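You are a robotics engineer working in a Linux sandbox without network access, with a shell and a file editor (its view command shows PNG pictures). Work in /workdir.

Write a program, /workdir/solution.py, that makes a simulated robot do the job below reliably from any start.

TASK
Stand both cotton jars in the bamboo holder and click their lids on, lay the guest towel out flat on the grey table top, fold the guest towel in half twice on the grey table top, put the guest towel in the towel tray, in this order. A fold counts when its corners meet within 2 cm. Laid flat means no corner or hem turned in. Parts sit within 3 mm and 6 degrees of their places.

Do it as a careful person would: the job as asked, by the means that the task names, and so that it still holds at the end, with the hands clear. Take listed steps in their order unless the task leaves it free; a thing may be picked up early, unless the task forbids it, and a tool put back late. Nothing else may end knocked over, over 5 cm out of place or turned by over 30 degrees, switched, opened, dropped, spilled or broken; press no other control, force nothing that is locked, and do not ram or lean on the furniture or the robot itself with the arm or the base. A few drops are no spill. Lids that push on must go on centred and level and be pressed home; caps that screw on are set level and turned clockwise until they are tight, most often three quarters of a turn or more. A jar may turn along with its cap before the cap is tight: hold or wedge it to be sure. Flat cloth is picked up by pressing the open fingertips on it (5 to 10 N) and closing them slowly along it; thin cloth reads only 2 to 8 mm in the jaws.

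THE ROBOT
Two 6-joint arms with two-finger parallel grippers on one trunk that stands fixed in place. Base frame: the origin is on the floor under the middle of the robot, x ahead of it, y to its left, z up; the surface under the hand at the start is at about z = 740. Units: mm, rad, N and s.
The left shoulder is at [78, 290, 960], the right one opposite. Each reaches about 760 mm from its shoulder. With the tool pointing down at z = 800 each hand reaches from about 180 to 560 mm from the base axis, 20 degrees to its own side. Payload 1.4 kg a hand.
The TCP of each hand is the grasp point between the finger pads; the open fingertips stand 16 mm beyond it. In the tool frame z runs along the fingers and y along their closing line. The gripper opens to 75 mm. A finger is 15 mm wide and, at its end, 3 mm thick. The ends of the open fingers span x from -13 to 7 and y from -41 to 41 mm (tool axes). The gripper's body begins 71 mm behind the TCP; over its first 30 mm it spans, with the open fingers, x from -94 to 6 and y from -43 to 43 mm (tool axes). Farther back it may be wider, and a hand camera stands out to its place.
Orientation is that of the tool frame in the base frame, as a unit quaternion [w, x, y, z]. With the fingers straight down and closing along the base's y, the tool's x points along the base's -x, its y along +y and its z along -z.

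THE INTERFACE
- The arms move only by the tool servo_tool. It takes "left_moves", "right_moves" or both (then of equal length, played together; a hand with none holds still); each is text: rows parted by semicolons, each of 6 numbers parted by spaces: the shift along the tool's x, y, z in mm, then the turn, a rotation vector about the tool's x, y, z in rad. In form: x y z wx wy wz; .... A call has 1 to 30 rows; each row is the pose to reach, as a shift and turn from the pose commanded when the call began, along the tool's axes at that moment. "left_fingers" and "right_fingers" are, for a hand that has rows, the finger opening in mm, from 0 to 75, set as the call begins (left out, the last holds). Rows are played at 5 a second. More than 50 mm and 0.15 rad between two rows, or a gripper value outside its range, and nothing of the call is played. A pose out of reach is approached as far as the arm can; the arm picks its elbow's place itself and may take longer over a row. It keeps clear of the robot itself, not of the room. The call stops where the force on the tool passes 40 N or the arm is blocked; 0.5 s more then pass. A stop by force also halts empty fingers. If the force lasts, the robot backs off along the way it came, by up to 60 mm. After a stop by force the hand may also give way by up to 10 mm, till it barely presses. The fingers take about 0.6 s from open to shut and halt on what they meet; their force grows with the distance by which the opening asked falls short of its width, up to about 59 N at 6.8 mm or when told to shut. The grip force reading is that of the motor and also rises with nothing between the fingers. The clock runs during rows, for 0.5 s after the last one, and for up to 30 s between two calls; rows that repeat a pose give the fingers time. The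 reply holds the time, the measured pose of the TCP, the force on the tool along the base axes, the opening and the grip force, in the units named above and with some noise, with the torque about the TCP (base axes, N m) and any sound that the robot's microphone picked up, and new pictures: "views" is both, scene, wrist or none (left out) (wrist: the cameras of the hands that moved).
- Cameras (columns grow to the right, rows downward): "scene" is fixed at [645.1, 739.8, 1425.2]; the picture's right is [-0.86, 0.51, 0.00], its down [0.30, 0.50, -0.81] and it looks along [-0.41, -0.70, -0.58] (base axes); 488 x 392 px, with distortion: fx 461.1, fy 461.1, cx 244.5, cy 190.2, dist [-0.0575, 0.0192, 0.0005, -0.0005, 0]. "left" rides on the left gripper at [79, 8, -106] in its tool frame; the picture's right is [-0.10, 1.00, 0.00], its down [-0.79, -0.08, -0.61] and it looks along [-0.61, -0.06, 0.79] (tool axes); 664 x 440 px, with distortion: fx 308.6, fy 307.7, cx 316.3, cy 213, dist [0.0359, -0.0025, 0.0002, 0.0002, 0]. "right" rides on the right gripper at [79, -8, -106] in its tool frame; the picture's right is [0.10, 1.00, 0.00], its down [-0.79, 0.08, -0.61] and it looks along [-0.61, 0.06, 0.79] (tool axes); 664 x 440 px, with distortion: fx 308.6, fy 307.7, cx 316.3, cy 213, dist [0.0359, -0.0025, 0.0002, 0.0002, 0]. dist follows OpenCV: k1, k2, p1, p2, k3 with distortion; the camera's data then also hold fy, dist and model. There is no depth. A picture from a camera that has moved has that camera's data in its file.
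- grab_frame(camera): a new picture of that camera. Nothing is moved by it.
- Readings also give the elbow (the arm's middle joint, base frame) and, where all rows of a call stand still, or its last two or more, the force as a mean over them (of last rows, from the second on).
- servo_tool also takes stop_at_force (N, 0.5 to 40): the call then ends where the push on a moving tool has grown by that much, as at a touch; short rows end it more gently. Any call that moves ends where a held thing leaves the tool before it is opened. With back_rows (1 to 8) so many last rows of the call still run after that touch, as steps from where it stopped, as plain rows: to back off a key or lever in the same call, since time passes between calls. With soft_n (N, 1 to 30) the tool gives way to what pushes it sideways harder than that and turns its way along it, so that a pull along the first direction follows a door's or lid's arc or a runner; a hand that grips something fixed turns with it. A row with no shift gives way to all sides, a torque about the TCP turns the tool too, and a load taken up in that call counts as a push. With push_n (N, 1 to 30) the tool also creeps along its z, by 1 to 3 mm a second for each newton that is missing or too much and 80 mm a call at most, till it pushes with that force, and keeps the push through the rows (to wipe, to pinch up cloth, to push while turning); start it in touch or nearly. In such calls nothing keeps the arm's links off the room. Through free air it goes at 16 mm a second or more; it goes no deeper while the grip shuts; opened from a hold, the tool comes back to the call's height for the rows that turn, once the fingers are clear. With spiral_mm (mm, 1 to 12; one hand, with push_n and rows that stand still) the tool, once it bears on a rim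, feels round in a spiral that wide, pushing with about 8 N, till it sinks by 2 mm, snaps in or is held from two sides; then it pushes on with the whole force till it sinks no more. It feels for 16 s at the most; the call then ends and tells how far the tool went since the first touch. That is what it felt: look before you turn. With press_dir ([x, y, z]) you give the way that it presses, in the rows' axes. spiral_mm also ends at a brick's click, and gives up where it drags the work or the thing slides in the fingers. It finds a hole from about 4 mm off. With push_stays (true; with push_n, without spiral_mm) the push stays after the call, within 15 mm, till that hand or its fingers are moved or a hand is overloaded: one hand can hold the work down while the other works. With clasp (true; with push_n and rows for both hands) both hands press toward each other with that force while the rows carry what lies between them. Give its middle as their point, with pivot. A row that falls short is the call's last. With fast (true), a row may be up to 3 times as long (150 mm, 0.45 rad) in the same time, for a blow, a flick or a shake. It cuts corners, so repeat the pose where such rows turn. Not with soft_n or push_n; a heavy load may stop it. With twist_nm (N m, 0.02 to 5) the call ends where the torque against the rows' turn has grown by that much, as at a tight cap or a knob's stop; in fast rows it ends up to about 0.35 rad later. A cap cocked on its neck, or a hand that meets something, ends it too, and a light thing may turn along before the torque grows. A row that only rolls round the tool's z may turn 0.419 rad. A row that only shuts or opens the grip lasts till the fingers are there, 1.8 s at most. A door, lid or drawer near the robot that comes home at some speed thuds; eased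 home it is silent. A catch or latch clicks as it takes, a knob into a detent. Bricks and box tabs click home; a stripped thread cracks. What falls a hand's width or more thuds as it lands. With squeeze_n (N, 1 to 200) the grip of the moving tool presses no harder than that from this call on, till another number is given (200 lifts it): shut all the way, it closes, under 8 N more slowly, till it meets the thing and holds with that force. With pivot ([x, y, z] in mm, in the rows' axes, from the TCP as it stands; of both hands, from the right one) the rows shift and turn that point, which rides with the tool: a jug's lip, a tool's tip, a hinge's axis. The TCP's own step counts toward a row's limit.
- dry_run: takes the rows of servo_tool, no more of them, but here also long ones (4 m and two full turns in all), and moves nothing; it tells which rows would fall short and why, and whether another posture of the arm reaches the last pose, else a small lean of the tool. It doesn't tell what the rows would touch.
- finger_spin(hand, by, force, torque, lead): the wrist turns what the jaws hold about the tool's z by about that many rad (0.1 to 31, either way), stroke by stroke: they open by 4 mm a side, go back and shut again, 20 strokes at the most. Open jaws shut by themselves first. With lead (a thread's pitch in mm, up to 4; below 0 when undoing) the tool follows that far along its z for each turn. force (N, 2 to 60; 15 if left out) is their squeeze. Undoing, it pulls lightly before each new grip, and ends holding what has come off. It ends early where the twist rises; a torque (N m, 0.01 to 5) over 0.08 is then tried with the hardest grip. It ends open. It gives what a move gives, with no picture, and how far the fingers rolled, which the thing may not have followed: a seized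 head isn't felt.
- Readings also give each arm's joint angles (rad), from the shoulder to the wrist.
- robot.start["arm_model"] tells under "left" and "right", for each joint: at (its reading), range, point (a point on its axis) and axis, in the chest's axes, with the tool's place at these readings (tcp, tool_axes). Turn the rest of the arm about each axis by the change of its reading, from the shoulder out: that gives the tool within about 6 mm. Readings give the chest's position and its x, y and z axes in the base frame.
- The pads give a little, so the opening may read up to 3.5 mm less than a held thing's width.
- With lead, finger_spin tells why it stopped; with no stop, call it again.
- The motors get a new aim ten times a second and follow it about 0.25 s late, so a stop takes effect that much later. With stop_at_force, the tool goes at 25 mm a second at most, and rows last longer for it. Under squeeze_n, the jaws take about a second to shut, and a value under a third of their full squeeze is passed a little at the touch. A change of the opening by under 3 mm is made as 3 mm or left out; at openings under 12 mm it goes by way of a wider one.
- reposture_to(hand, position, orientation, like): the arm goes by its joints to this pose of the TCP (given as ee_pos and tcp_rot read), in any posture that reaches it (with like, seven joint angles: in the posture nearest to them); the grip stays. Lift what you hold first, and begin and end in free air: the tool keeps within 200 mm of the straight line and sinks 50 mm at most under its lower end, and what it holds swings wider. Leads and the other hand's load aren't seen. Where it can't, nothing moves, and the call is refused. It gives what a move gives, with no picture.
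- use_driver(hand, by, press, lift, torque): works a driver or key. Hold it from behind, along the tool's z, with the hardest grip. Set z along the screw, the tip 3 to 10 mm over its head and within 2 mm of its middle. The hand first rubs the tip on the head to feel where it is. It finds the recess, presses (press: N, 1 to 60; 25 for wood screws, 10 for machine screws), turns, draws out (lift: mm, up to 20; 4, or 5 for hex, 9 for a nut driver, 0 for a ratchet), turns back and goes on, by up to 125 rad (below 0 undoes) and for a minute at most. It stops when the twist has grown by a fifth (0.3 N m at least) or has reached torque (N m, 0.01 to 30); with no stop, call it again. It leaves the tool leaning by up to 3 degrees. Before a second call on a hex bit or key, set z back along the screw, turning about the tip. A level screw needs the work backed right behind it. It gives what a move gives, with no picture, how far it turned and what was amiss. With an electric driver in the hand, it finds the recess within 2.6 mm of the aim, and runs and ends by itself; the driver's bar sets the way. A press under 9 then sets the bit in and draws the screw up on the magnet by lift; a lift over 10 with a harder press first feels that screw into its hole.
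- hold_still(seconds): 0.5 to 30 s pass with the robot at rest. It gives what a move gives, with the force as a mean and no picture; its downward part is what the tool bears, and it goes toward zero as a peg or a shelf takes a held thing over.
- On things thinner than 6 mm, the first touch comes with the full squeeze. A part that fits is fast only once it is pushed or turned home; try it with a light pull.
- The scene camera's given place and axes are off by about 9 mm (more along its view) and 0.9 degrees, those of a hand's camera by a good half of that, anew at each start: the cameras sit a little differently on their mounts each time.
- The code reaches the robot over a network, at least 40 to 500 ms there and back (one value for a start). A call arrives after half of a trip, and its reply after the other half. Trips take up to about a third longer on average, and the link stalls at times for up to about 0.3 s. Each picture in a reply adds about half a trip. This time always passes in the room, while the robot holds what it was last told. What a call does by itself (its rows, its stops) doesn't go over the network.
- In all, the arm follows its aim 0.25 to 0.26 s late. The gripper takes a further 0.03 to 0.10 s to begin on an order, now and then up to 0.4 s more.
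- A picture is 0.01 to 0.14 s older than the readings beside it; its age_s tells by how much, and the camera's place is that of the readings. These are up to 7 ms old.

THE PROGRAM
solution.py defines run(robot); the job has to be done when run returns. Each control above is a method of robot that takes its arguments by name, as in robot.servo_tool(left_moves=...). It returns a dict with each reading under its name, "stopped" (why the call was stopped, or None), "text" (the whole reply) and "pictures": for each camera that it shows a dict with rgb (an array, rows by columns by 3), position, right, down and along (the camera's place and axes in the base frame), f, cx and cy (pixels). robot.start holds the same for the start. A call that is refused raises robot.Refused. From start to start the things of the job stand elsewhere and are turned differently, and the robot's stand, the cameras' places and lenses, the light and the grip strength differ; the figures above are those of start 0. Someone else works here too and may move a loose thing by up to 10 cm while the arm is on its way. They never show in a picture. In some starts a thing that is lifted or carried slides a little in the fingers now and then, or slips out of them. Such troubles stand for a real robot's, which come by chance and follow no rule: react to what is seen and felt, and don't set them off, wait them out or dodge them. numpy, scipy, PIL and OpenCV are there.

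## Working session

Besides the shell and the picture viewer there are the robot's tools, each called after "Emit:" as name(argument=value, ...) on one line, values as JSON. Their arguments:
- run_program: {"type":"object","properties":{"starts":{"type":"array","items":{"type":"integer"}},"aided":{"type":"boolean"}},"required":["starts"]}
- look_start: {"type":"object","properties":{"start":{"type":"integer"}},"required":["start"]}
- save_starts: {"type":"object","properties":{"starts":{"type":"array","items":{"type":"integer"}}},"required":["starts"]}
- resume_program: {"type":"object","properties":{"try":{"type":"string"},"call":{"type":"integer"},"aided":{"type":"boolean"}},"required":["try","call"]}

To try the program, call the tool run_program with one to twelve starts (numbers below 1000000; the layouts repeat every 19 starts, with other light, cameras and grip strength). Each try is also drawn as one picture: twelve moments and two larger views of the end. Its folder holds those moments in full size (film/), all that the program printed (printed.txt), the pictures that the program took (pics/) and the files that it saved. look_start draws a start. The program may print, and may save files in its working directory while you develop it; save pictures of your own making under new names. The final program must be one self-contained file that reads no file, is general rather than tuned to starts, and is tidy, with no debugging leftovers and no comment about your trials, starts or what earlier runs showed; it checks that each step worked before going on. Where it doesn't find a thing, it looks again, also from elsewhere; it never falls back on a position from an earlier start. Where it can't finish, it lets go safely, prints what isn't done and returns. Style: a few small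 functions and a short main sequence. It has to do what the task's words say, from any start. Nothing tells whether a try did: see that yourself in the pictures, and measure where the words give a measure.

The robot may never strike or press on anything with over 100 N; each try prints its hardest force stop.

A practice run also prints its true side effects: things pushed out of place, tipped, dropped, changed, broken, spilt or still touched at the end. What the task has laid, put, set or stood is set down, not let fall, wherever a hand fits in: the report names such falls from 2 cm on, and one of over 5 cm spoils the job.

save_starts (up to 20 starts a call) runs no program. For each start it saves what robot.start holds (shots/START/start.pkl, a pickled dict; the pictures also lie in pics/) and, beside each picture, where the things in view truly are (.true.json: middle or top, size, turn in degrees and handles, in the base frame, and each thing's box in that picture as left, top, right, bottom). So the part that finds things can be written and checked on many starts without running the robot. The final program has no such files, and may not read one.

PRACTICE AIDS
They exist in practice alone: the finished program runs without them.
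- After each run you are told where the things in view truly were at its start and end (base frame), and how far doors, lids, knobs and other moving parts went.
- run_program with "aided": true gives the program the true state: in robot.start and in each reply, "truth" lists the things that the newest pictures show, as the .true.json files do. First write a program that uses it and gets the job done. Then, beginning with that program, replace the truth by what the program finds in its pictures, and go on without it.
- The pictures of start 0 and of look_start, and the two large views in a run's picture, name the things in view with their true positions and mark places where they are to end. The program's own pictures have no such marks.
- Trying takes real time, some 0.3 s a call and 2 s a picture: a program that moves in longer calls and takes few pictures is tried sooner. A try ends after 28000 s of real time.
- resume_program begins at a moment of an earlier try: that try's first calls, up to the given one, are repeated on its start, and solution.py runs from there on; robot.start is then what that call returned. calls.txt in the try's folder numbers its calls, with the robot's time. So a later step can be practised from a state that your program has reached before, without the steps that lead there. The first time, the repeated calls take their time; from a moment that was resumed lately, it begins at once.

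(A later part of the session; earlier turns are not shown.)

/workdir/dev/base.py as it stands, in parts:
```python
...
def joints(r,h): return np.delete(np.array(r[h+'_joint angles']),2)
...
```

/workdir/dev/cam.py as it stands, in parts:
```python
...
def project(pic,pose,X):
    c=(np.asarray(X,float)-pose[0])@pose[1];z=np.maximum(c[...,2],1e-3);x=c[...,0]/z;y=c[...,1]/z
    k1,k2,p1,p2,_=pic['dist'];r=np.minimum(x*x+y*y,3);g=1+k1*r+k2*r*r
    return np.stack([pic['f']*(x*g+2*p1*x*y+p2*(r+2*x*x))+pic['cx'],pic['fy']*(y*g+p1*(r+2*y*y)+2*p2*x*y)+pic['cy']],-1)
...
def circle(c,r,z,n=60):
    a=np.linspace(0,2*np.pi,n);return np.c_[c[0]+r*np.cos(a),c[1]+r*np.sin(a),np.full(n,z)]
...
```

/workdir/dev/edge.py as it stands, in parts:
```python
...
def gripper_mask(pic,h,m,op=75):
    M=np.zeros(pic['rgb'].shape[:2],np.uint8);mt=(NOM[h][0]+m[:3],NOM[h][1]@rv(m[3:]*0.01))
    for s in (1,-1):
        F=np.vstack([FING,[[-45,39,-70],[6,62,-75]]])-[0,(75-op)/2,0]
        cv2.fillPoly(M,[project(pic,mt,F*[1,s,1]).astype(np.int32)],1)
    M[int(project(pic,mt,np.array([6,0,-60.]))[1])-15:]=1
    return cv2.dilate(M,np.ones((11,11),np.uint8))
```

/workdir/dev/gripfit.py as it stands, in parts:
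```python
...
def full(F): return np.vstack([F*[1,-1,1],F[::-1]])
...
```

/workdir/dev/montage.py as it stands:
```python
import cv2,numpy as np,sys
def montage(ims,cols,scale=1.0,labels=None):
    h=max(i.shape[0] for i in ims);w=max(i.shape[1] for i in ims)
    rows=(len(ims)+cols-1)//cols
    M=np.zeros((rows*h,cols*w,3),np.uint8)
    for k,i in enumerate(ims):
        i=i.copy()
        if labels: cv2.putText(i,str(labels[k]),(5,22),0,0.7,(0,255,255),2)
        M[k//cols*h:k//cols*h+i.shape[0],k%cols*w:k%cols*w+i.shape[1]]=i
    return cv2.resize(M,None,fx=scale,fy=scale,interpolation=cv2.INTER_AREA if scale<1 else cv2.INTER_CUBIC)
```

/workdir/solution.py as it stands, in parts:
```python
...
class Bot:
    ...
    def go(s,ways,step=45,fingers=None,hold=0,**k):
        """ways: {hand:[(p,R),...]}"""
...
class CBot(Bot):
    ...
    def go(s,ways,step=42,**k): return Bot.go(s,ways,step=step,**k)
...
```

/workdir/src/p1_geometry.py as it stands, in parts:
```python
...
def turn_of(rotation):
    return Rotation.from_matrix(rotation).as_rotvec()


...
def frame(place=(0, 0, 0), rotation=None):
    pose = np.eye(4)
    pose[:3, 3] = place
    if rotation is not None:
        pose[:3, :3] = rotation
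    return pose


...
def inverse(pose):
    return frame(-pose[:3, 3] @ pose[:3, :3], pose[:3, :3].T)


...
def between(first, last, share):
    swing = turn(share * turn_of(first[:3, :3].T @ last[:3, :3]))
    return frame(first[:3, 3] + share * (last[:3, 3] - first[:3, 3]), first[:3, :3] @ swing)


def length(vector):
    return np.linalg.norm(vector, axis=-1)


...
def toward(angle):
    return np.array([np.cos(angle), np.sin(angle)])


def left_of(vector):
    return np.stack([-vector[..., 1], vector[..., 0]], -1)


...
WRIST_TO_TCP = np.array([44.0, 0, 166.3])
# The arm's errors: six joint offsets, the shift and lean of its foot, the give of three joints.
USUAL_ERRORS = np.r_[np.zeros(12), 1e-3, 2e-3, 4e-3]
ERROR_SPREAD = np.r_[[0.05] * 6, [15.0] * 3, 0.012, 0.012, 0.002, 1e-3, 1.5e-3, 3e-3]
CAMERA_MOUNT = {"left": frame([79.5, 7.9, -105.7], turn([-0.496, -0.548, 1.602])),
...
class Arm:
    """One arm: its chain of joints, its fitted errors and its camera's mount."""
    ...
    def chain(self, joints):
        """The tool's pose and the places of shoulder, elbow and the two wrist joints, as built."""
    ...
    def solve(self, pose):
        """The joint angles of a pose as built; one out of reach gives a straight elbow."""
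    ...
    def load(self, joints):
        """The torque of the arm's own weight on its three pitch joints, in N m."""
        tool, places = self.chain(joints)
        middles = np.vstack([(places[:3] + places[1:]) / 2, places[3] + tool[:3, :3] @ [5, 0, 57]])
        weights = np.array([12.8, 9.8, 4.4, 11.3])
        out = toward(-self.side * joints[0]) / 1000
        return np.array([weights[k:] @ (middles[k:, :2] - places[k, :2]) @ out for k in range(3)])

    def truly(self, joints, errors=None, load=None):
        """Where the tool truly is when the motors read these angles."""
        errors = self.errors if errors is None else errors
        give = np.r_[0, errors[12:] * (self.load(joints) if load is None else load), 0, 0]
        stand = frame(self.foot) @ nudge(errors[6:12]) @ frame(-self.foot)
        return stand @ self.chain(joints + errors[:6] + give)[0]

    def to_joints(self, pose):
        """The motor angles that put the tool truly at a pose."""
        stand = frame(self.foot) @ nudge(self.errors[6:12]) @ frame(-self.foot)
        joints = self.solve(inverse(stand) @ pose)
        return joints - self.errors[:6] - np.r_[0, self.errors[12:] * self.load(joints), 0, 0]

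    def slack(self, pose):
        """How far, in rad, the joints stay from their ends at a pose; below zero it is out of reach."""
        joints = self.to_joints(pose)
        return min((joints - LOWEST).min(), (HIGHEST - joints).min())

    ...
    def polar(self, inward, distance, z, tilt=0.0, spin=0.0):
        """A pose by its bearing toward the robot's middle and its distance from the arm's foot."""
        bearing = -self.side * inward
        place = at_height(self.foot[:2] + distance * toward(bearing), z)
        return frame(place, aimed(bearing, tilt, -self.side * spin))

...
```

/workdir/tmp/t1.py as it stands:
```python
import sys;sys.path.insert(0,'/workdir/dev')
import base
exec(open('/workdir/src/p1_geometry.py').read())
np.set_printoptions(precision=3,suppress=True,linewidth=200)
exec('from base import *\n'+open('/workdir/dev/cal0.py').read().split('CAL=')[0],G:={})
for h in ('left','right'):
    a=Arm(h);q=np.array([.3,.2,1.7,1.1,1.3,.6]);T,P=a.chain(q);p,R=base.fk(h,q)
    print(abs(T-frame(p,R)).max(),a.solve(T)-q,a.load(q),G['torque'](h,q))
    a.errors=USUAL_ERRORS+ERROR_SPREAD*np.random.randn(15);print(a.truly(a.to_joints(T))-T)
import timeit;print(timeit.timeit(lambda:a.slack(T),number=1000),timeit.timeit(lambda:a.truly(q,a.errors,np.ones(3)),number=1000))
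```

```bash
cd /workdir; python3 -c "
import pickle,numpy as np
L=pickle.load(open('runs/006_start0/log.pkl','rb'))
for d in L[3:5]:
    print({k:v for k,v in d['r'].items() if k.startswith('left') or k.startswith('chest')})
    print({k:v for k,v in d['pic'].items() if k!='rgb'})
print(pickle.load(open('shots/0/start.pkl','rb'))['text'][:1500])
"; cat runs/008_start0/calls.txt | cut -c1-200 | head -5
```

```text
{'left_ee_pos': [423.7, 275.1, 854.6], 'left_tcp_rot': [0.311, 0.245, 0.915, -0.08], 'left_ft_force': [-0.3, 0.1, 3.1], 'left_mean force': [-0.52, -0.12, 2.06], 'left_moment': [0.0, 0.06, 0.08], 'left_opening': 75.0, 'left_finger_force': 0.1, 'left_joint angles': [-0.024, 0.15, 0.0, 2.278, 0.133, 1.253, -0.452], 'left_elbow': [119.0, 300.9, 1220.8], 'chest position': [-0.0, 0.0, 960.1], 'chest axes': [[1.0, 0.0, 0.0], [0.0, 1.0, 0.0], [0.0, 0.0, 1.0]]}
{'position': array([317. , 345.3, 889.4]), 'right': array([0.5638, 0.8234, 0.0653]), 'down': array([ 0.1766, -0.1975,  0.9643]), 'along': array([ 0.8069, -0.532 , -0.2567]), 'f': 308.6, 'cx': 316.3, 'cy': 213.0, 'fy': 307.7, 'dist': array([ 0.0359, -0.0025,  0.0002,  0.0002,  0.    ]), 'model': 'radial', 'age_s': 0.038}
{'left_ee_pos': [475.7, 231.9, 904.4], 'left_tcp_rot': [0.144, 0.573, 0.8, -0.104], 'left_ft_force': [-4.7, -0.2, -0.9], 'left_mean force': [-4.94, 0.52, -0.97], 'left_moment': [-0.02, -0.01, 0.02], 'left_opening': 75.0, 'left_finger_force': 0.0, 'left_joint angles': [0.126, 0.527, 0.0, 1.442, 1.012, 1.25, -1.091], 'left_elbow': [212.0, 281.0, 1188.0], 'chest position': [-0.0, 0.0, 960.1], 'chest axes': [[1.0, 0.0, 0.0], [0.0, 1.0, 0.0], [0.0, 0.0, 1.0]]}
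{'position': array([447.8, 340.1, 975. ]), 'right': array([0.9719, 0.233 , 0.0335]), 'down': array([ 0.0953, -0.5195,  0.8491]), 'along': array([ 0.2153, -0.8221, -0.5271]), 'f': 308.6, 'cx': 316.3, 'cy': 213.0, 'fy': 307.7, 'dist': array([ 0.0359, -0.0025,  0.0002,  0.0002,  0.    ]), 'model': 'radial', 'age_s': 0.024}
clock: 0.0
left_ee_pos: [299.5, 146.2, 966.8]
left_tcp_rot: [0.0, 0.002, 1.0, -0.003]
left_ft_force: [-0.8, 0.4, -0.2]
left_moment: [-0.03, -0.02, 0.02]
left_opening: 75.0
left_finger_force: 0.0
left_joint angles: [0.494, 0.19, 0.0, 1.669, 1.279, 1.566, 0.49]
left_elbow: [122.0, 266.9, 1219.0]
right_ee_pos: [316.0, -103.7, 967.3]
right_tcp_rot: [-0.003, -0.002, 1.0, 0.002]
right_ft_force: [0.0, -1.1, -0.2]
right_moment: [0.02, 0.02, -0.01]
right_opening: 75.0
right_finger_force: 0.1
right_joint angles: [0.576, 0.339, 0.0, 1.48, 1.328, 1.564, 0.572]
right_elbow: [150.0, -241.1, 1209.0]
chest position: [-0.0, 0.0, 960.1]
chest axes: [[1.0, 0.0, 0.0], [0.0, 1.0, 0.0], [0.0, 0.0, 1.0]]
1 2.1 s servo_tool
2 3.2 s servo_tool
3 3.4 s dry_run
4 3.6 s dry_run
5 3.8 s dry_run
```

```bash
cd /workdir && python3 - <<'EOF'
s=open('src/p1_geometry.py').read()
s=s.replace('''the give of three joints.
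USUAL_ERRORS = np.r_[np.zeros(12), 1e-3, 2e-3, 4e-3]
ERROR_SPREAD = np.r_[[0.05] * 6, [15.0] * 3, 0.012, 0.012, 0.002, 1e-3, 1.5e-3, 3e-3]''','''the give of four joints.
USUAL_ERRORS = np.r_[np.zeros(12), 1e-3, 2e-3, 4e-3, 0.02]
ERROR_SPREAD = np.r_[[0.05] * 6, [15.0] * 3, 0.012, 0.012, 0.002, 1e-3, 1.5e-3, 3e-3, 0.01]''')
s=s.replace('''        """The torque of the arm's own weight on its three pitch joints, in N m."""
        tool, places = self.chain(joints)
        middles = np.vstack([(places[:3] + places[1:]) / 2, places[3] + tool[:3, :3] @ [5, 0, 57]])
        weights = np.array([12.8, 9.8, 4.4, 11.3])
        out = toward(-self.side * joints[0]) / 1000
        return np.array([weights[k:] @ (middles[k:, :2] - places[k, :2]) @ out for k in range(3)])
''','''        """The torque of the arm's own weight on its second to fifth joint, in N m."""
        tool, places = self.chain(joints)
        middles = np.vstack([(places[:3] + places[1:]) / 2, places[3] + tool[:3, :3] @ [5, 0, 57]])
        weights = np.array([12.8, 9.8, 4.4, 11.3]) / 1000
        moments = np.array([weights[k:] @ (middles[k:, :2] - places[k, :2]) for k in range(4)])
        out = toward(-self.side * joints[0])
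        return np.r_[moments[:3] @ out, self.side * np.cos(joints[1:4].sum()) * moments[3] @ left_of(out)]
''')
s=s.replace("if load is None else load), 0, 0]","if load is None else load), 0]").replace("self.load(joints), 0, 0]","self.load(joints), 0]")
open('src/p1_geometry.py','w').write(s)
EOF
sed -i 's/randn(15)/randn(16)/;s/np.ones(3)/np.ones(4)/' tmp/t1.py; python3 tmp/t1.py | grep -v '^ *\['
cat > tmp/t2.py <<'EOF'
import sys,pickle;sys.path.insert(0,'/workdir/dev')
from edge import project,gripper_mask
from montage import montage
exec(open('/workdir/src/p1_geometry.py').read())
pic=pickle.load(open('shots/0/start.pkl','rb'))['pictures']['left']
G=np.stack(np.meshgrid(np.arange(-150,950,5.),np.arange(800,-800,-5.)),-1);X=np.concatenate([G,np.full(G.shape[:2]+(1,),740.)],-1)
def cover(a,T):
    C=T@a.mount;u=project(pic,(C[:3,3],C[:3,:3]),X).astype(np.float32);m=1-gripper_mask(pic,a.name,np.zeros(6))
    ok=cv2.remap(m,u[...,0],u[...,1],0)*(((X-C[:3,3])@C[:3,2])>50);d=X-C[:3,3]
    return ok*np.clip(-d[...,2]/length(d)*400/length(d),0,1)
r=np.radians
P=[(-35,230,1000,0,0),(0,190,1000,0,0),(45,200,1000,0,0),(35,330,1120,35,-100),(5,400,1010,12,0),(-10,330,1120,35,100),(38,400,1010,12,0),(10,480,1050,35,70)]
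ims=[];a=Arm('left')
for p in P:
    T=a.polar(r(p[0]),p[1],p[2],r(p[3]),r(p[4]));print(p,round(a.slack(T),2),T[:3,3].round(),(T@a.mount)[:3,3].round())
    im=cv2.cvtColor((cover(a,T)*255).astype(np.uint8),cv2.COLOR_GRAY2BGR)
    cv2.rectangle(im,(int((185+150)/5),int((800-450)/5)),(int((750+150)/5),int(800/5)),(0,0,255));cv2.circle(im,(42,100),3,(0,255,0));ims.append(im)
cv2.imwrite('tmp/v.png',montage(ims,4,1.3))
EOF
python3 tmp/t2.py
python3 - <<'EOF'
import json,glob
for s in range(19):
    T={}
    for f in glob.glob(f'/workdir/shots/{s}/pics/*.true.json')+glob.glob(f'/workdir/shots/{s+19}/pics/*.true.json'):
        for t in json.load(open(f))['things']:
            c=t.get('centre',t.get('top'));T[(t['name'].replace('cotton ','').replace('bamboo ','').replace('guest ','')[:6],int(c[0]),int(c[1]))]=t.get('yaw')
    print(s,' '.join('%s(%d,%d)'%k+('%d'%v if k[0] in('holder',) else '') for k,v in sorted(T.items()) if k[0]!='tray'))
EOF
```

```text
3.3306690738754696e-16 [-0. -0. -0.  0.  0. -0.] [7.03  5.357 0.181 0.201] [ 0.     7.028  5.355  0.18   0.203 -0.018]
3.3306690738754696e-16 [-0. -0. -0.  0.  0. -0.] [7.03  5.357 0.181 0.201] [ 0.     7.028  5.355  0.18   0.203 -0.018]
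0.18643225100004202 0.0968222159999641
(-35, 230, 1000, 0, 0) 0.14 [ 248.  432. 1000.] [ 179.  393. 1106.]
(0, 190, 1000, 0, 0) 0.13 [ 250.  300. 1000.] [ 170.  308. 1106.]
(45, 200, 1000, 0, 0) 0.13 [ 201.  159. 1000.] [ 151.  220. 1106.]
(35, 330, 1120, 35, -100) 0.42 [ 330.  111. 1120.] [ 239.   77. 1210.]
(5, 400, 1010, 12, 0) 0.16 [ 458.  265. 1010.] [ 360.  282. 1097.]
(-10, 330, 1120, 35, 100) 0.42 [ 385.  357. 1120.] [ 329.  426. 1219.]
(38, 400, 1010, 12, 0) 0.16 [ 375.   54. 1010.] [ 301.  121. 1097.]
(10, 480, 1050, 35, 70) 0.63 [ 533.  217. 1050.] [ 470.  306. 1125.]
0 bud ja(230,400) grey t(538,-100) holder(527,192)-112 lid(243,314) lid(349,297) pad ja(349,171) towel(405,-76) towel (388,-475)
1 bud ja(356,-96) grey t(380,-380) holder(661,-259)-36 lid(517,49) lid(570,180) pad ja(633,7) towel(300,-327) towel (9,-540)
2 bud ja(340,205) grey t(538,-100) holder(498,174)20 lid(314,112) lid(457,432) pad ja(276,378) towel(356,-110) towel (388,-475)
3 bud ja(588,68) grey t(380,-380) holder(528,-135)-165 lid(336,-29) lid(383,39) pad ja(691,-86) towel(315,-297) towel (9,-540)
4 bud ja(436,80) grey t(538,-200) holder(536,234)49 lid(277,77) lid(291,166) pad ja(416,-7) towel(448,-186)
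5 bud ja(275,384) grey t(488,50) holder(599,333)74 lid(194,399) lid(254,213) pad ja(381,274) towel(418,78) towel (338,-325)
6 bud ja(275,342) grey t(488,100) holder(365,491)-101 lid(197,539) lid(366,319) pad ja(501,341) towel(395,82) towel (338,-275)
7 bud ja(530,389) grey t(538,-100) holder(596,190)65 lid(249,41) lid(331,231) pad ja(336,105) towel(413,-127) towel (388,-475)
8 bud ja(695,-165) grey t(416,-345) holder(527,-88)139 lid(545,174) lid(619,-56) pad ja(430,44) towel(336,-300) towel (45,-504)
9 bud ja(339,170) grey t(588,-50) holder(525,292)-91 lid(412,359) lid(436,237) pad ja(630,260) towel(453,-78)
10 bud ja(331,301) grey t(488,0) holder(490,295)89 lid(185,492) lid(388,391) pad ja(216,346) towel(354,-7) towel (338,-375)
11 bud ja(273,422) grey t(538,0) holder(607,335)56 lid(313,319) lid(342,190) pad ja(416,393) towel(460,-5) towel (388,-375)
12 bud ja(630,295) grey t(538,50) holder(433,368)116 lid(431,574) lid(572,474) pad ja(303,414) towel(392,48) towel (388,-325)
13 bud ja(445,381) grey t(538,-100) holder(537,235)77 lid(236,148) lid(290,52) pad ja(394,156) towel(436,-98)
14 bud ja(249,228) grey t(538,-100) holder(449,291)106 lid(275,103) lid(290,355) pad ja(694,150) towel(484,-90) towel (388,-475)
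15 bud ja(397,246) grey t(588,-150) holder(680,36)-77 lid(297,113) lid(351,371) pad ja(372,142) towel(505,-171)
16 bud ja(523,13) grey t(588,-250) holder(714,41)-174 lid(268,195) lid(394,-55) pad ja(363,129) towel(489,-247)
17 bud ja(475,239) grey t(538,0) holder(502,500)-74 lid(279,175) lid(280,175) lid(599,256) pad ja(337,282) towel(404,33) towel (388,-375)
18 bud ja(327,457) grey t(488,100) holder(494,511)144 lid(227,420) lid(268,570) pad ja(286,268) towel(385,127) towel (338,-275)
```

View /workdir/tmp/v.png

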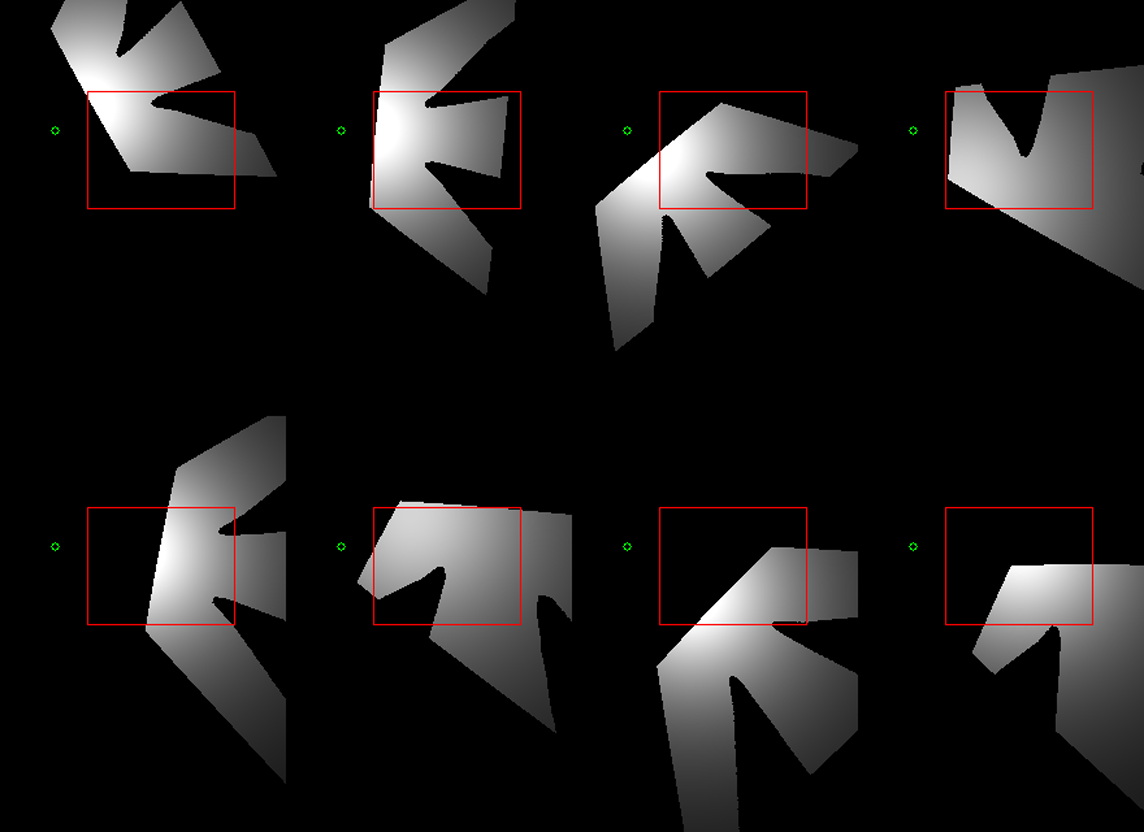

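```bash
cd /workdir && df -h . | tail -1; ls runs/008_start0/pics runs/007_start0/pics | head -20; cat > src/p2_motion.py <<'EOF'


# ---------------------------------------------------------------- moving

ROW_SHIFT, ROW_TURN = 42.0, 0.125


def rows_between(first, last, step):
    shift = length(last[:3, 3] - first[:3, 3])
    swing = length(turn_of(first[:3, :3].T @ last[:3, :3]))
    return int(np.ceil(max(1, shift / step, swing / ROW_TURN)))


class Rig:
    """The robot, commanded in true poses."""

    def __init__(self, robot):
        self.robot = robot
        self.arms = (Arm("left"), Arm("right"))
        self.note(robot.start)

    def other(self, arm):
        return self.arms[arm is self.arms[0]]

    def note(self, reply):
        self.reply = reply
        for arm in self.arms:
            w, x, y, z = reply[arm.name + "_tcp_rot"]
            arm.reading = frame(reply[arm.name + "_ee_pos"], Rotation.from_quat([x, y, z, w]).as_matrix())
            arm.joints = arm.solve(arm.reading)
            arm.opening = reply[arm.name + "_opening"]
            arm.force = np.array(reply[arm.name + "_ft_force"])

    def play(self, steps, fingers=None, views=None, **options):
        """Play {arm: [pose, ...]}, a row for each pose; tell why it stopped early, if it did."""
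        count = len(next(iter(steps.values())))
        for begin in range(0, count, 30):
            order = dict(options)
            for arm, poses in steps.items():
                rows = [inverse(arm.reading) @ arm.chain(arm.to_joints(p))[0] for p in poses[begin:begin + 30]]
                order[arm.name + "_moves"] = "; ".join(
                    " ".join("%.4f" % v for v in np.r_[row[:3, 3], turn_of(row[:3, :3])]) for row in rows)
                if fingers is not None:
                    order[arm.name + "_fingers"] = fingers
            if views and begin + 30 >= count:
                order["views"] = views
            self.note(self.robot.servo_tool(**order))
            if self.reply["stopped"]:
                break
        return self.reply["stopped"]

    def move(self, ways, step=ROW_SHIFT, rest=0, **options):
        """Move in straight lines through {arm: [pose, ...]}, both arms in time, and rest so many rows."""
        steps = {arm: [arm.pose] for arm in ways}
        for goals in zip(*ways.values()):
            count = max(rows_between(steps[arm][-1], goal, step) for arm, goal in zip(ways, goals))
            for arm, goal in zip(ways, goals):
                steps[arm] += [between(steps[arm][-1], goal, (k + 1) / count) for k in range(count)]
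        return self.play({arm: poses[1:] + poses[-1:] * rest for arm, poses in steps.items()}, **options)

    def stay(self, arms, rows, **options):
        return self.play({arm: [arm.pose] * rows for arm in arms}, **options)

    def travel(self, goals, **options):
        """Swing by the joints to {arm: pose}, never lower than a straight line would go."""
        ways = {}
        count = max(rows_between(arm.pose, goal, ROW_SHIFT) for arm, goal in goals.items())
        for arm, goal in goals.items():
            ways[arm] = []
            for share in np.arange(1, count + 1) / count:
                pose = arm.truly(arm.joints + share * (arm.to_joints(goal) - arm.joints))
                pose[2, 3] = max(pose[2, 3], between(arm.pose, goal, share)[2, 3])
                ways[arm].append(pose)
        return self.move(ways, step=ROW_SHIFT + 4, **options)

    def settle(self, goals, within=0.7, **options):
        """Take out what the soft joints left over at {arm: pose}; tell whether that worked."""
        for _ in range(5):
            if all(length(arm.place - goal[:3, 3]) < within for arm, goal in goals.items()):
                break
            self.move({arm: [goal] for arm, goal in goals.items()}, **options)
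        return all(length(arm.place - goal[:3, 3]) < within + 2 for arm, goal in goals.items())
EOF
cat > dev/logwrap.py <<'EOF'


# ---------------------------------------------------------------- DEV ONLY
import pickle, time, traceback, os, glob
np.set_printoptions(precision=1, suppress=True, linewidth=200)
def _load(folder):
    L = pickle.load(open(folder + '/log.pkl', 'rb'))
    return L
def _pics(folder, r):
    r = dict(r)
    if r.get('pictures'):
        r['pictures'] = {k: dict(v, rgb=cv2.imread('%s/pics/%s' % (folder, v['file']))[..., ::-1].copy()) for k, v in r['pictures'].items()}
    return r
class Logged:
    def __init__(s, robot, folder=None, upto=0):
        s.robot = robot; s.log = []; s.n = 0; s.folder = folder; s.old = _load(folder)[:upto + 1] if folder else []
        s.Refused = robot.Refused if robot else ValueError; s.t0 = time.time()
        s.start = _pics(folder, s.old[0][2]) if folder else robot.start
        s.keep('start', {}, s.start)
    def keep(s, name, k, r):
        r = dict(r); s.last = r
        if r.get('pictures'):
            if len(s.log) < len(s.old): r['pictures'] = s.old[len(s.log)][2]['pictures']
            else:
                r['pictures'] = {c: dict({a: b for a, b in p.items() if a != 'rgb'}, sum=int(p['rgb'][::7, ::7].sum())) for c, p in r['pictures'].items()}
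        s.log.append((name, k, r))
    def __getattr__(s, name):
        def call(**k):
            if len(s.log) < len(s.old): r = _pics(s.folder, s.old[len(s.log)][2])
            elif s.robot is None: raise KeyboardInterrupt
            else: r = getattr(s.robot, name)(**k)
            s.keep(name, k, r); return r
        return call
    def save(s): pickle.dump(s.log, open('log.pkl', 'wb'))
_run = run
def run(robot):
    global LOG
    LOG = Logged(robot, *RESUME)
    try: _run(LOG)
    except Exception: print(traceback.format_exc()[-1200:])
    finally: LOG.save(); print('calls', len(LOG.log), 'clock', LOG.last.get('clock'), 'real %.0f' % (time.time() - LOG.t0))
RESUME = ()
EOF
cat > dev/e1.py <<'EOF'

SURVEY=[(-75,230,1000,0,0),(-35,230,1000,0,0),(-15,330,1120,35,100),(0,190,1000,0,0),(8,340,990,5,0),(15,330,910,15,35),(30,330,1120,35,-100),(38,340,1000,5,0),(48,200,1000,0,0)]
def run(robot):
    rig=Rig(robot);r=np.radians
    for k in range(len(SURVEY)):
        goals={a:a.polar(r(p[0]),p[1],p[2],r(p[3]),r(p[4])) for a,p in zip(rig.arms,(SURVEY[::-1][k],SURVEY[k]))}
        s=rig.travel(goals,rest=2,views='wrist')
        e=[length(a.place-g[:3,3]) for a,g in goals.items()]
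        if s or max(e)>8: print(k,s,np.array(e))
EOF
cat src/p1_geometry.py src/p2_motion.py dev/e1.py dev/logwrap.py > solution.py; python3 -c "import solution"
```

```text
/dev/vda        252G  1.8G   80G   3% /
runs/007_start0/pics:
000_left.json
000_left.png
000_right.json
000_right.png
000_scene.json
000_scene.png
007_left.json
007_left.png
010_left.json
010_left.png
012_left.json
012_left.png
015_scene.json
015_scene.png
017_right.json
017_right.png

runs/008_start0/pics:
000_left.json
```

Emit:
run_program(starts=[0,1,2,3,4,5,6,7,8,9], aided=true)

```text
start 0: the program ran to its end; ended at 38 s after 10 calls; force stops 0; side effects: none; picture: runs/009_start0/film.png
truly, at the start (base frame, mm): bamboo holder middle [527.0, 192.0, 750.0], turned -112.0 degrees; cotton bud jar middle [230.0, 400.0, 775.0], turned 92.0 degrees; cotton pad jar middle [349.0, 171.0, 775.0], turned 56.0 degrees; bamboo lid middle [243.0, 314.0, 754.0], turned -116.0 degrees; bamboo lid middle [349.0, 297.0, 754.0], turned -87.0 degrees; guest towel middle [405.0, -76.0, 758.0], its own corners [[349.0, -105.0, 743.0], [450.0, -182.0, 743.0], [497.0, 75.0, 743.0], [314.0, -78.0, 775.0]], 33% lying open; grey table top top [538.0, -100.0, 740.0], turned -90.0 degrees; tray top [388.0, -475.0, 746.0], turned -90.0 degrees; towel tray middle [388.0, -475.0, 752.0], turned -90.0 degrees
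truly, at the end (base frame, mm): bamboo holder middle [527.0, 192.0, 750.0], turned -112.0 degrees; cotton bud jar middle [230.0, 400.0, 775.0], turned 92.0 degrees; cotton pad jar middle [349.0, 171.0, 775.0], turned 56.0 degrees; bamboo lid middle [243.0, 314.0, 754.0], turned -116.0 degrees; bamboo lid middle [349.0, 297.0, 754.0], turned -87.0 degrees; guest towel middle [405.0, -76.0, 758.0], its own corners [[349.0, -105.0, 743.0], [450.0, -182.0, 743.0], [497.0, 75.0, 743.0], [314.0, -78.0, 775.0]], 33% lying open; grey table top top [538.0, -100.0, 740.0], turned -90.0 degrees; tray top [388.0, -475.0, 746.0], turned -90.0 degrees
calls 11 clock 38.0 real 40

start 1: the program ran to its end; ended at 34 s after 9 calls; force stops 0; side effects: none; picture: runs/009_start1/film.png
truly, at the start (base frame, mm): bamboo holder middle [661.0, -259.0, 750.0], turned -36.0 degrees; cotton bud jar middle [356.0, -96.0, 775.0], turned 7.0 degrees; cotton pad jar middle [633.0, 7.0, 775.0], turned 111.0 degrees; bamboo lid middle [517.0, 49.0, 754.0], turned 102.0 degrees; bamboo lid middle [570.0, 180.0, 754.0], turned 22.0 degrees; guest towel middle [300.0, -327.0, 757.0], its own corners [[257.0, -285.0, 743.0], [216.0, -403.0, 743.0], [480.0, -371.0, 743.0], [268.0, -199.0, 752.0]], 37% lying open; grey table top top [380.0, -380.0, 740.0], turned -135.0 degrees; towel tray middle [9.0, -540.0, 752.0], turned -135.0 degrees
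truly, at the end (base frame, mm): bamboo holder middle [661.0, -259.0, 750.0], turned -36.0 degrees; cotton bud jar middle [356.0, -96.0, 775.0], turned 7.0 degrees; cotton pad jar middle [633.0, 7.0, 775.0], turned 111.0 degrees; bamboo lid middle [517.0, 49.0, 754.0], turned 102.0 degrees; bamboo lid middle [570.0, 180.0, 754.0], turned 22.0 degrees; guest towel middle [300.0, -327.0, 757.0], its own corners [[257.0, -285.0, 743.0], [216.0, -403.0, 743.0], [480.0, -371.0, 743.0], [268.0, -199.0, 752.0]], 37% lying open
calls 10 clock 33.4 real 33

start 2: the program ran to its end; ended at 37 s after 10 calls; force stops 0; side effects: none; picture: runs/009_start2/film.png
truly, at the start (base frame, mm): bamboo holder middle [498.0, 174.0, 750.0], turned 20.0 degrees; cotton bud jar middle [340.0, 205.0, 775.0], turned 112.0 degrees; cotton pad jar middle [276.0, 378.0, 775.0], turned 85.0 degrees; bamboo lid middle [457.0, 432.0, 754.0], turned 118.0 degrees; bamboo lid middle [314.0, 112.0, 754.0], turned 47.0 degrees; guest towel middle [356.0, -110.0, 758.0], its own corners [[307.0, -137.0, 743.0], [416.0, -202.0, 743.0], [403.0, 61.0, 743.0], [247.0, -154.0, 773.0]], 33% lying open; grey table top top [538.0, -100.0, 740.0], turned -90.0 degrees; tray top [388.0, -475.0, 746.0], turned -90.0 degrees; towel tray middle [388.0, -475.0, 752.0], turned -90.0 degrees
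truly, at the end (base frame, mm): bamboo holder middle [498.0, 174.0, 750.0], turned 20.0 degrees; cotton bud jar middle [340.0, 205.0, 775.0], turned 112.0 degrees; cotton pad jar middle [276.0, 378.0, 775.0], turned 85.0 degrees; bamboo lid middle [457.0, 432.0, 754.0], turned 118.0 degrees; bamboo lid middle [314.0, 112.0, 754.0], turned 47.0 degrees; guest towel middle [356.0, -110.0, 758.0], its own corners [[307.0, -137.0, 743.0], [416.0, -202.0, 743.0], [403.0, 61.0, 743.0], [247.0, -154.0, 773.0]], 33% lying open; grey table top top [538.0, -100.0, 740.0], turned -90.0 degrees; tray top [388.0, -475.0, 746.0], turned -90.0 degrees
calls 11 clock 37.0 real 41

start 3: the program ran to its end; ended at 31 s after 9 calls; force stops 0; side effects: none; picture: runs/009_start3/film.png
truly, at the start (base frame, mm): bamboo holder middle [528.0, -135.0, 750.0], turned -165.0 degrees; cotton bud jar middle [588.0, 68.0, 775.0], turned 72.0 degrees; cotton pad jar middle [691.0, -86.0, 775.0], turned -125.0 degrees; bamboo lid middle [336.0, -29.0, 754.0], turned -161.0 degrees; bamboo lid middle [383.0, 39.0, 754.0], turned -58.0 degrees; guest towel middle [315.0, -297.0, 758.0], its own corners [[265.0, -260.0, 743.0], [259.0, -389.0, 743.0], [493.0, -296.0, 743.0], [232.0, -220.0, 779.0]], 31% lying open; grey table top top [380.0, -380.0, 740.0], turned -135.0 degrees; tray top [9.0, -540.0, 746.0], turned -135.0 degrees; towel tray middle [9.0, -540.0, 752.0], turned -135.0 degrees
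truly, at the end (base frame, mm): bamboo holder middle [528.0, -135.0, 750.0], turned -165.0 degrees; cotton bud jar middle [588.0, 68.0, 775.0], turned 72.0 degrees; cotton pad jar middle [691.0, -86.0, 775.0], turned -125.0 degrees; bamboo lid middle [336.0, -29.0, 754.0], turned -161.0 degrees; bamboo lid middle [383.0, 39.0, 754.0], turned -58.0 degrees; guest towel middle [315.0, -297.0, 758.0], its own corners [[265.0, -260.0, 743.0], [259.0, -389.0, 743.0], [493.0, -296.0, 743.0], [232.0, -220.0, 779.0]], 31% lying open; grey table top top [380.0, -380.0, 740.0], turned -135.0 degrees; tray top [9.0, -540.0, 746.0], turned -135.0 degrees
calls 10 clock 31.3 real 29

start 4: the program ran to its end; ended at 38 s after 11 calls; force stops 0; side effects: none; picture: runs/009_start4/film.png
truly, at the start (base frame, mm): bamboo holder middle [536.0, 234.0, 750.0], turned 49.0 degrees; cotton bud jar middle [436.0, 80.0, 775.0], turned -23.0 degrees; cotton pad jar middle [416.0, -7.0, 775.0], turned 83.0 degrees; bamboo lid middle [277.0, 77.0, 754.0], turned -22.0 degrees; bamboo lid middle [291.0, 166.0, 754.0], turned 78.0 degrees; guest towel middle [448.0, -186.0, 758.0], its own corners [[393.0, -193.0, 743.0], [462.0, -296.0, 743.0], [579.0, -62.0, 743.0], [335.0, -179.0, 771.0]], 32% lying open; grey table top top [538.0, -200.0, 740.0], turned -90.0 degrees; tray top [388.0, -575.0, 746.0], turned -90.0 degrees
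truly, at the end (base frame, mm): bamboo holder middle [536.0, 234.0, 750.0], turned 49.0 degrees; cotton bud jar middle [436.0, 80.0, 775.0], turned -23.0 degrees; cotton pad jar middle [416.0, -7.0, 775.0], turned 83.0 degrees; bamboo lid middle [277.0, 77.0, 754.0], turned -22.0 degrees; bamboo lid middle [291.0, 166.0, 754.0], turned 78.0 degrees; guest towel middle [448.0, -186.0, 758.0], its own corners [[393.0, -193.0, 743.0], [462.0, -296.0, 743.0], [579.0, -62.0, 743.0], [335.0, -179.0, 771.0]], 32% lying open; grey table top top [538.0, -200.0, 740.0], turned -90.0 degrees; tray top [388.0, -575.0, 746.0], turned -90.0 degrees
calls 12 clock 37.8 real 36

start 5: the program ran to its end; ended at 36 s after 9 calls; force stops 0; side effects: none; picture: runs/009_start5/film.png
truly, at the start (base frame, mm): bamboo holder middle [599.0, 333.0, 750.0], turned 74.0 degrees; cotton bud jar middle [275.0, 384.0, 775.0], turned -85.0 degrees; cotton pad jar middle [381.0, 274.0, 775.0], turned 166.0 degrees; bamboo lid middle [194.0, 399.0, 754.0], turned -8.0 degrees; bamboo lid middle [254.0, 213.0, 754.0], turned 53.0 degrees; guest towel middle [418.0, 78.0, 758.0], its own corners [[357.0, 92.0, 743.0], [402.0, -33.0, 743.0], [576.0, 176.0, 743.0], [311.0, 115.0, 768.0]], 34% lying open; grey table top top [488.0, 50.0, 740.0], turned -90.0 degrees; tray top [338.0, -325.0, 746.0], turned -90.0 degrees; towel tray middle [338.0, -325.0, 752.0], turned -90.0 degrees
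truly, at the end (base frame, mm): bamboo holder middle [599.0, 333.0, 750.0], turned 74.0 degrees; cotton bud jar middle [275.0, 384.0, 775.0], turned -85.0 degrees; cotton pad jar middle [381.0, 274.0, 775.0], turned 166.0 degrees; bamboo lid middle [194.0, 399.0, 754.0], turned -8.0 degrees; bamboo lid middle [254.0, 213.0, 754.0], turned 53.0 degrees; guest towel middle [418.0, 78.0, 758.0], its own corners [[357.0, 92.0, 743.0], [402.0, -33.0, 743.0], [576.0, 176.0, 743.0], [311.0, 115.0, 768.0]], 34% lying open; grey table top top [488.0, 50.0, 740.0], turned -90.0 degrees; tray top [338.0, -325.0, 746.0], turned -90.0 degrees; towel tray middle [338.0, -325.0, 752.0], turned -90.0 degrees
calls 10 clock 36.0 real 37

start 6: the program ran to its end; ended at 40 s after 10 calls; force stops 0; side effects: none; picture: runs/009_start6/film.png
truly, at the start (base frame, mm): bamboo holder middle [365.0, 491.0, 750.0], turned -101.0 degrees; cotton bud jar middle [275.0, 342.0, 775.0], turned 148.0 degrees; cotton pad jar middle [501.0, 341.0, 775.0], turned 32.0 degrees; bamboo lid middle [197.0, 539.0, 754.0], turned 78.0 degrees; bamboo lid middle [366.0, 319.0, 754.0], turned 154.0 degrees; guest towel middle [395.0, 82.0, 759.0], its own corners [[336.0, 62.0, 743.0], [441.0, -17.0, 743.0], [492.0, 230.0, 743.0], [284.0, 61.0, 779.0]], 31% lying open; grey table top top [488.0, 100.0, 740.0], turned -90.0 degrees; tray top [338.0, -275.0, 746.0], turned -90.0 degrees; towel tray middle [338.0, -275.0, 752.0], turned -90.0 degrees
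truly, at the end (base frame, mm): bamboo holder middle [365.0, 491.0, 750.0], turned -101.0 degrees; cotton bud jar middle [275.0, 342.0, 775.0], turned 148.0 degrees; cotton pad jar middle [501.0, 341.0, 775.0], turned 32.0 degrees; bamboo lid middle [197.0, 539.0, 754.0], turned 78.0 degrees; bamboo lid middle [366.0, 319.0, 754.0], turned 154.0 degrees; guest towel middle [395.0, 82.0, 759.0], its own corners [[336.0, 62.0, 743.0], [441.0, -17.0, 743.0], [492.0, 230.0, 743.0], [284.0, 61.0, 779.0]], 31% lying open; grey table top top [488.0, 100.0, 740.0], turned -90.0 degrees; tray top [338.0, -275.0, 746.0], turned -90.0 degrees; towel tray middle [338.0, -275.0, 752.0], turned -90.0 degrees
calls 11 clock 39.9 real 36

start 7: the program ran to its end; ended at 40 s after 10 calls; force stops 0; side effects: none; picture: runs/009_start7/film.png
truly, at the start (base frame, mm): bamboo holder middle [596.0, 190.0, 750.0], turned 65.0 degrees; cotton bud jar middle [530.0, 389.0, 775.0], turned -25.0 degrees; cotton pad jar middle [336.0, 105.0, 775.0], turned 154.0 degrees; bamboo lid middle [249.0, 41.0, 754.0], turned -154.0 degrees; bamboo lid middle [331.0, 231.0, 754.0], turned 178.0 degrees; guest towel middle [413.0, -127.0, 757.0], its own corners [[357.0, -146.0, 743.0], [448.0, -235.0, 743.0], [534.0, 9.0, 743.0], [287.0, -106.0, 770.0]], 36% lying open; grey table top top [538.0, -100.0, 740.0], turned -90.0 degrees; tray top [388.0, -475.0, 746.0], turned -90.0 degrees; towel tray middle [388.0, -475.0, 752.0], turned -90.0 degrees
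truly, at the end (base frame, mm): bamboo holder middle [596.0, 190.0, 750.0], turned 65.0 degrees; cotton bud jar middle [530.0, 389.0, 775.0], turned -25.0 degrees; cotton pad jar middle [336.0, 105.0, 775.0], turned 154.0 degrees; bamboo lid middle [249.0, 41.0, 754.0], turned -154.0 degrees; bamboo lid middle [331.0, 231.0, 754.0], turned 178.0 degrees; guest towel middle [413.0, -127.0, 757.0], its own corners [[357.0, -146.0, 743.0], [448.0, -235.0, 743.0], [534.0, 9.0, 743.0], [287.0, -106.0, 770.0]], 36% lying open; grey table top top [538.0, -100.0, 740.0], turned -90.0 degrees; tray top [388.0, -475.0, 746.0], turned -90.0 degrees; towel tray middle [388.0, -475.0, 752.0], turned -90.0 degrees
calls 11 clock 39.7 real 43

start 8: the program ran to its end; ended at 39 s after 9 calls; force stops 0; side effects: none; picture: runs/009_start8/film.png
truly, at the start (base frame, mm): bamboo holder middle [527.0, -88.0, 750.0], turned 139.0 degrees; cotton bud jar middle [695.0, -165.0, 775.0], turned 123.0 degrees; cotton pad jar middle [430.0, 44.0, 775.0], turned 41.0 degrees; bamboo lid middle [619.0, -56.0, 754.0], turned 118.0 degrees; bamboo lid middle [545.0, 174.0, 754.0], turned 5.0 degrees; guest towel middle [336.0, -300.0, 758.0], its own corners [[303.0, -246.0, 743.0], [251.0, -368.0, 743.0], [497.0, -365.0, 743.0], [298.0, -191.0, 776.0]], 33% lying open; grey table top top [416.0, -345.0, 740.0], turned -135.0 degrees; towel tray middle [45.0, -504.0, 752.0], turned -135.0 degrees
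truly, at the end (base frame, mm): bamboo holder middle [527.0, -88.0, 750.0], turned 139.0 degrees; cotton bud jar middle [695.0, -165.0, 775.0], turned 123.0 degrees; cotton pad jar middle [430.0, 44.0, 775.0], turned 41.0 degrees; bamboo lid middle [619.0, -56.0, 754.0], turned 118.0 degrees; bamboo lid middle [545.0, 174.0, 754.0], turned 5.0 degrees; guest towel middle [336.0, -300.0, 758.0], its own corners [[303.0, -246.0, 743.0], [251.0, -368.0, 743.0], [497.0, -365.0, 743.0], [298.0, -191.0, 776.0]], 33% lying open; grey table top top [416.0, -345.0, 740.0], turned -135.0 degrees
calls 10 clock 38.0 real 37

start 9: the program ran to its end; ended at 39 s after 10 calls; force stops 0; side effects: none; picture: runs/009_start9/film.png
truly, at the start (base frame, mm): bamboo holder middle [525.0, 292.0, 750.0], turned -91.0 degrees; cotton bud jar middle [339.0, 170.0, 775.0], turned 154.0 degrees; cotton pad jar middle [630.0, 260.0, 775.0], turned 59.0 degrees; bamboo lid middle [412.0, 359.0, 754.0], turned -68.0 degrees; bamboo lid middle [436.0, 237.0, 754.0], turned -45.0 degrees; guest towel middle [453.0, -78.0, 759.0], its own corners [[406.0, -113.0, 743.0], [519.0, -169.0, 743.0], [523.0, 89.0, 743.0], [333.0, -101.0, 762.0]], 35% lying open; grey table top top [588.0, -50.0, 740.0], turned -90.0 degrees; tray top [438.0, -425.0, 746.0], turned -90.0 degrees
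truly, at the end (base frame, mm): bamboo holder middle [525.0, 292.0, 750.0], turned -91.0 degrees; cotton bud jar middle [339.0, 170.0, 775.0], turned 154.0 degrees; cotton pad jar middle [630.0, 260.0, 775.0], turned 59.0 degrees; bamboo lid middle [412.0, 359.0, 754.0], turned -68.0 degrees; bamboo lid middle [436.0, 237.0, 754.0], turned -45.0 degrees; guest towel middle [453.0, -78.0, 759.0], its own corners [[406.0, -113.0, 743.0], [519.0, -169.0, 743.0], [523.0, 89.0, 743.0], [333.0, -101.0, 762.0]], 35% lying open; grey table top top [588.0, -50.0, 740.0], turned -90.0 degrees; tray top [438.0, -425.0, 746.0], turned -90.0 degrees; towel tray middle [438.0, -425.0, 752.0], turned -90.0 degrees
calls 11 clock 38.7 real 42
```

```bash
cd /workdir && cat > dev/lg.py <<'EOF'
import pickle,glob,os,cv2,numpy as np,sys
sys.path.insert(0,'/workdir/dev')
from montage import montage
def link(folder):
    """names the picture files in a log"""
    f=folder+'/log.pkl';L=pickle.load(open(f,'rb'));todo=[p for _,_,r in L for p in (r.get('pictures') or {}).values() if 'file' not in p]
    if todo:
        S={int(cv2.imread(g)[::7,::7].sum()):os.path.basename(g) for g in glob.glob(folder+'/pics/*.png')}
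        for p in todo: p['file']=S.get(p['sum'])
        pickle.dump(L,open(f,'wb'))
    return L
def rgb(folder,p): return cv2.imread(folder+'/pics/'+p['file'])[...,::-1].copy()
if __name__=='__main__':
    cols=int(sys.argv[1]);sc=float(sys.argv[2]);ims=[];lab=[]
    for a in sys.argv[3:]:
        run,idx=a.split('=');F='/workdir/runs/'+run;L=link(F)
        P=[(i,c,p) for i,(_,_,r) in enumerate(L) for c,p in (r.get('pictures') or {}).items()]
        for i,c,p in P:
            if eval(idx or '1'): ims.append(rgb(F,p)[...,::-1]);lab.append('%s:%d%s'%(run.split('start')[-1],i,c[0]))
    cv2.imwrite('/workdir/tmp/v.png',montage(ims,cols,sc,lab))
EOF
python3 dev/lg.py 4 0.6 "009_start0=i>0 and c!='scene'"
```

```text
Traceback (most recent call last):
  File "/workdir/dev/lg.py", line 16, in <module>
    run,idx=a.split('=');F='/workdir/runs/'+run;L=link(F)
    ^^^^^^^
ValueError: too many values to unpack (expected 2)
```

View /workdir/tmp/v.png

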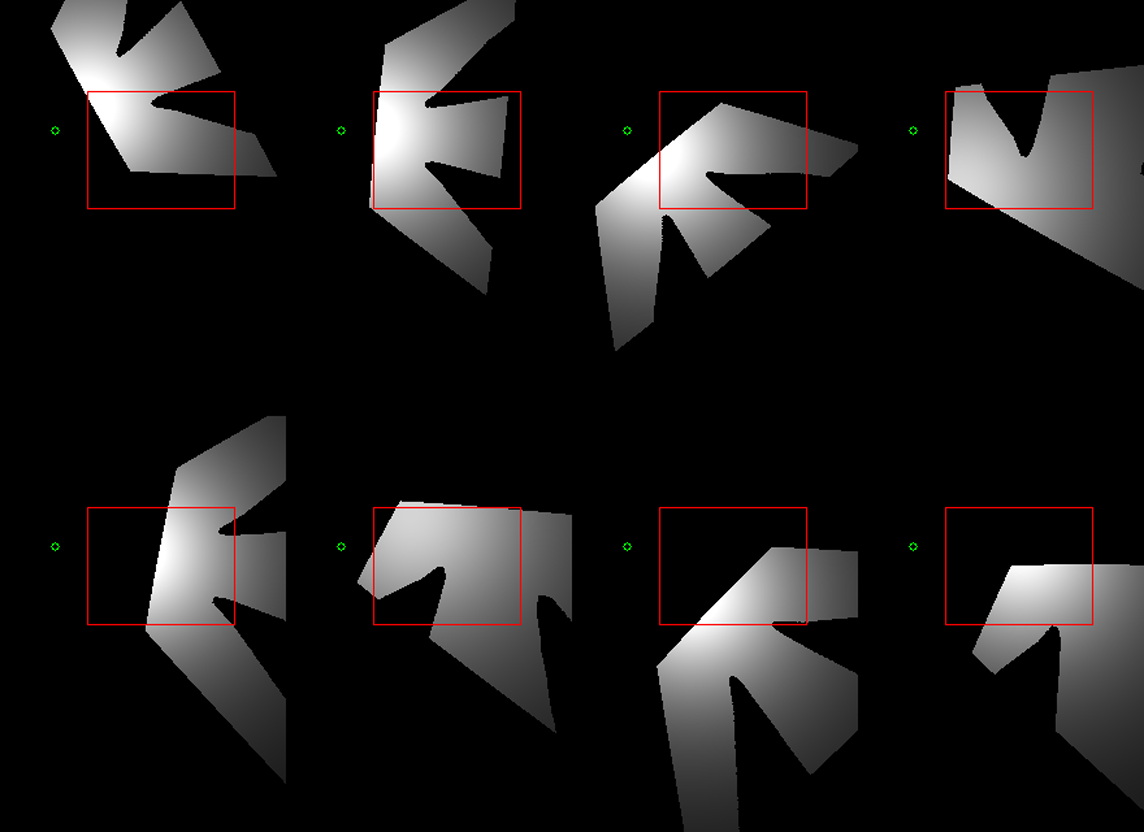

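```bash
cd /workdir && sed -i "s/a.split('=');/a.split('=',1);/" dev/lg.py && python3 dev/lg.py 4 0.6 "009_start0=i>0 and c!='scene'"
```

```text
(no output)
```

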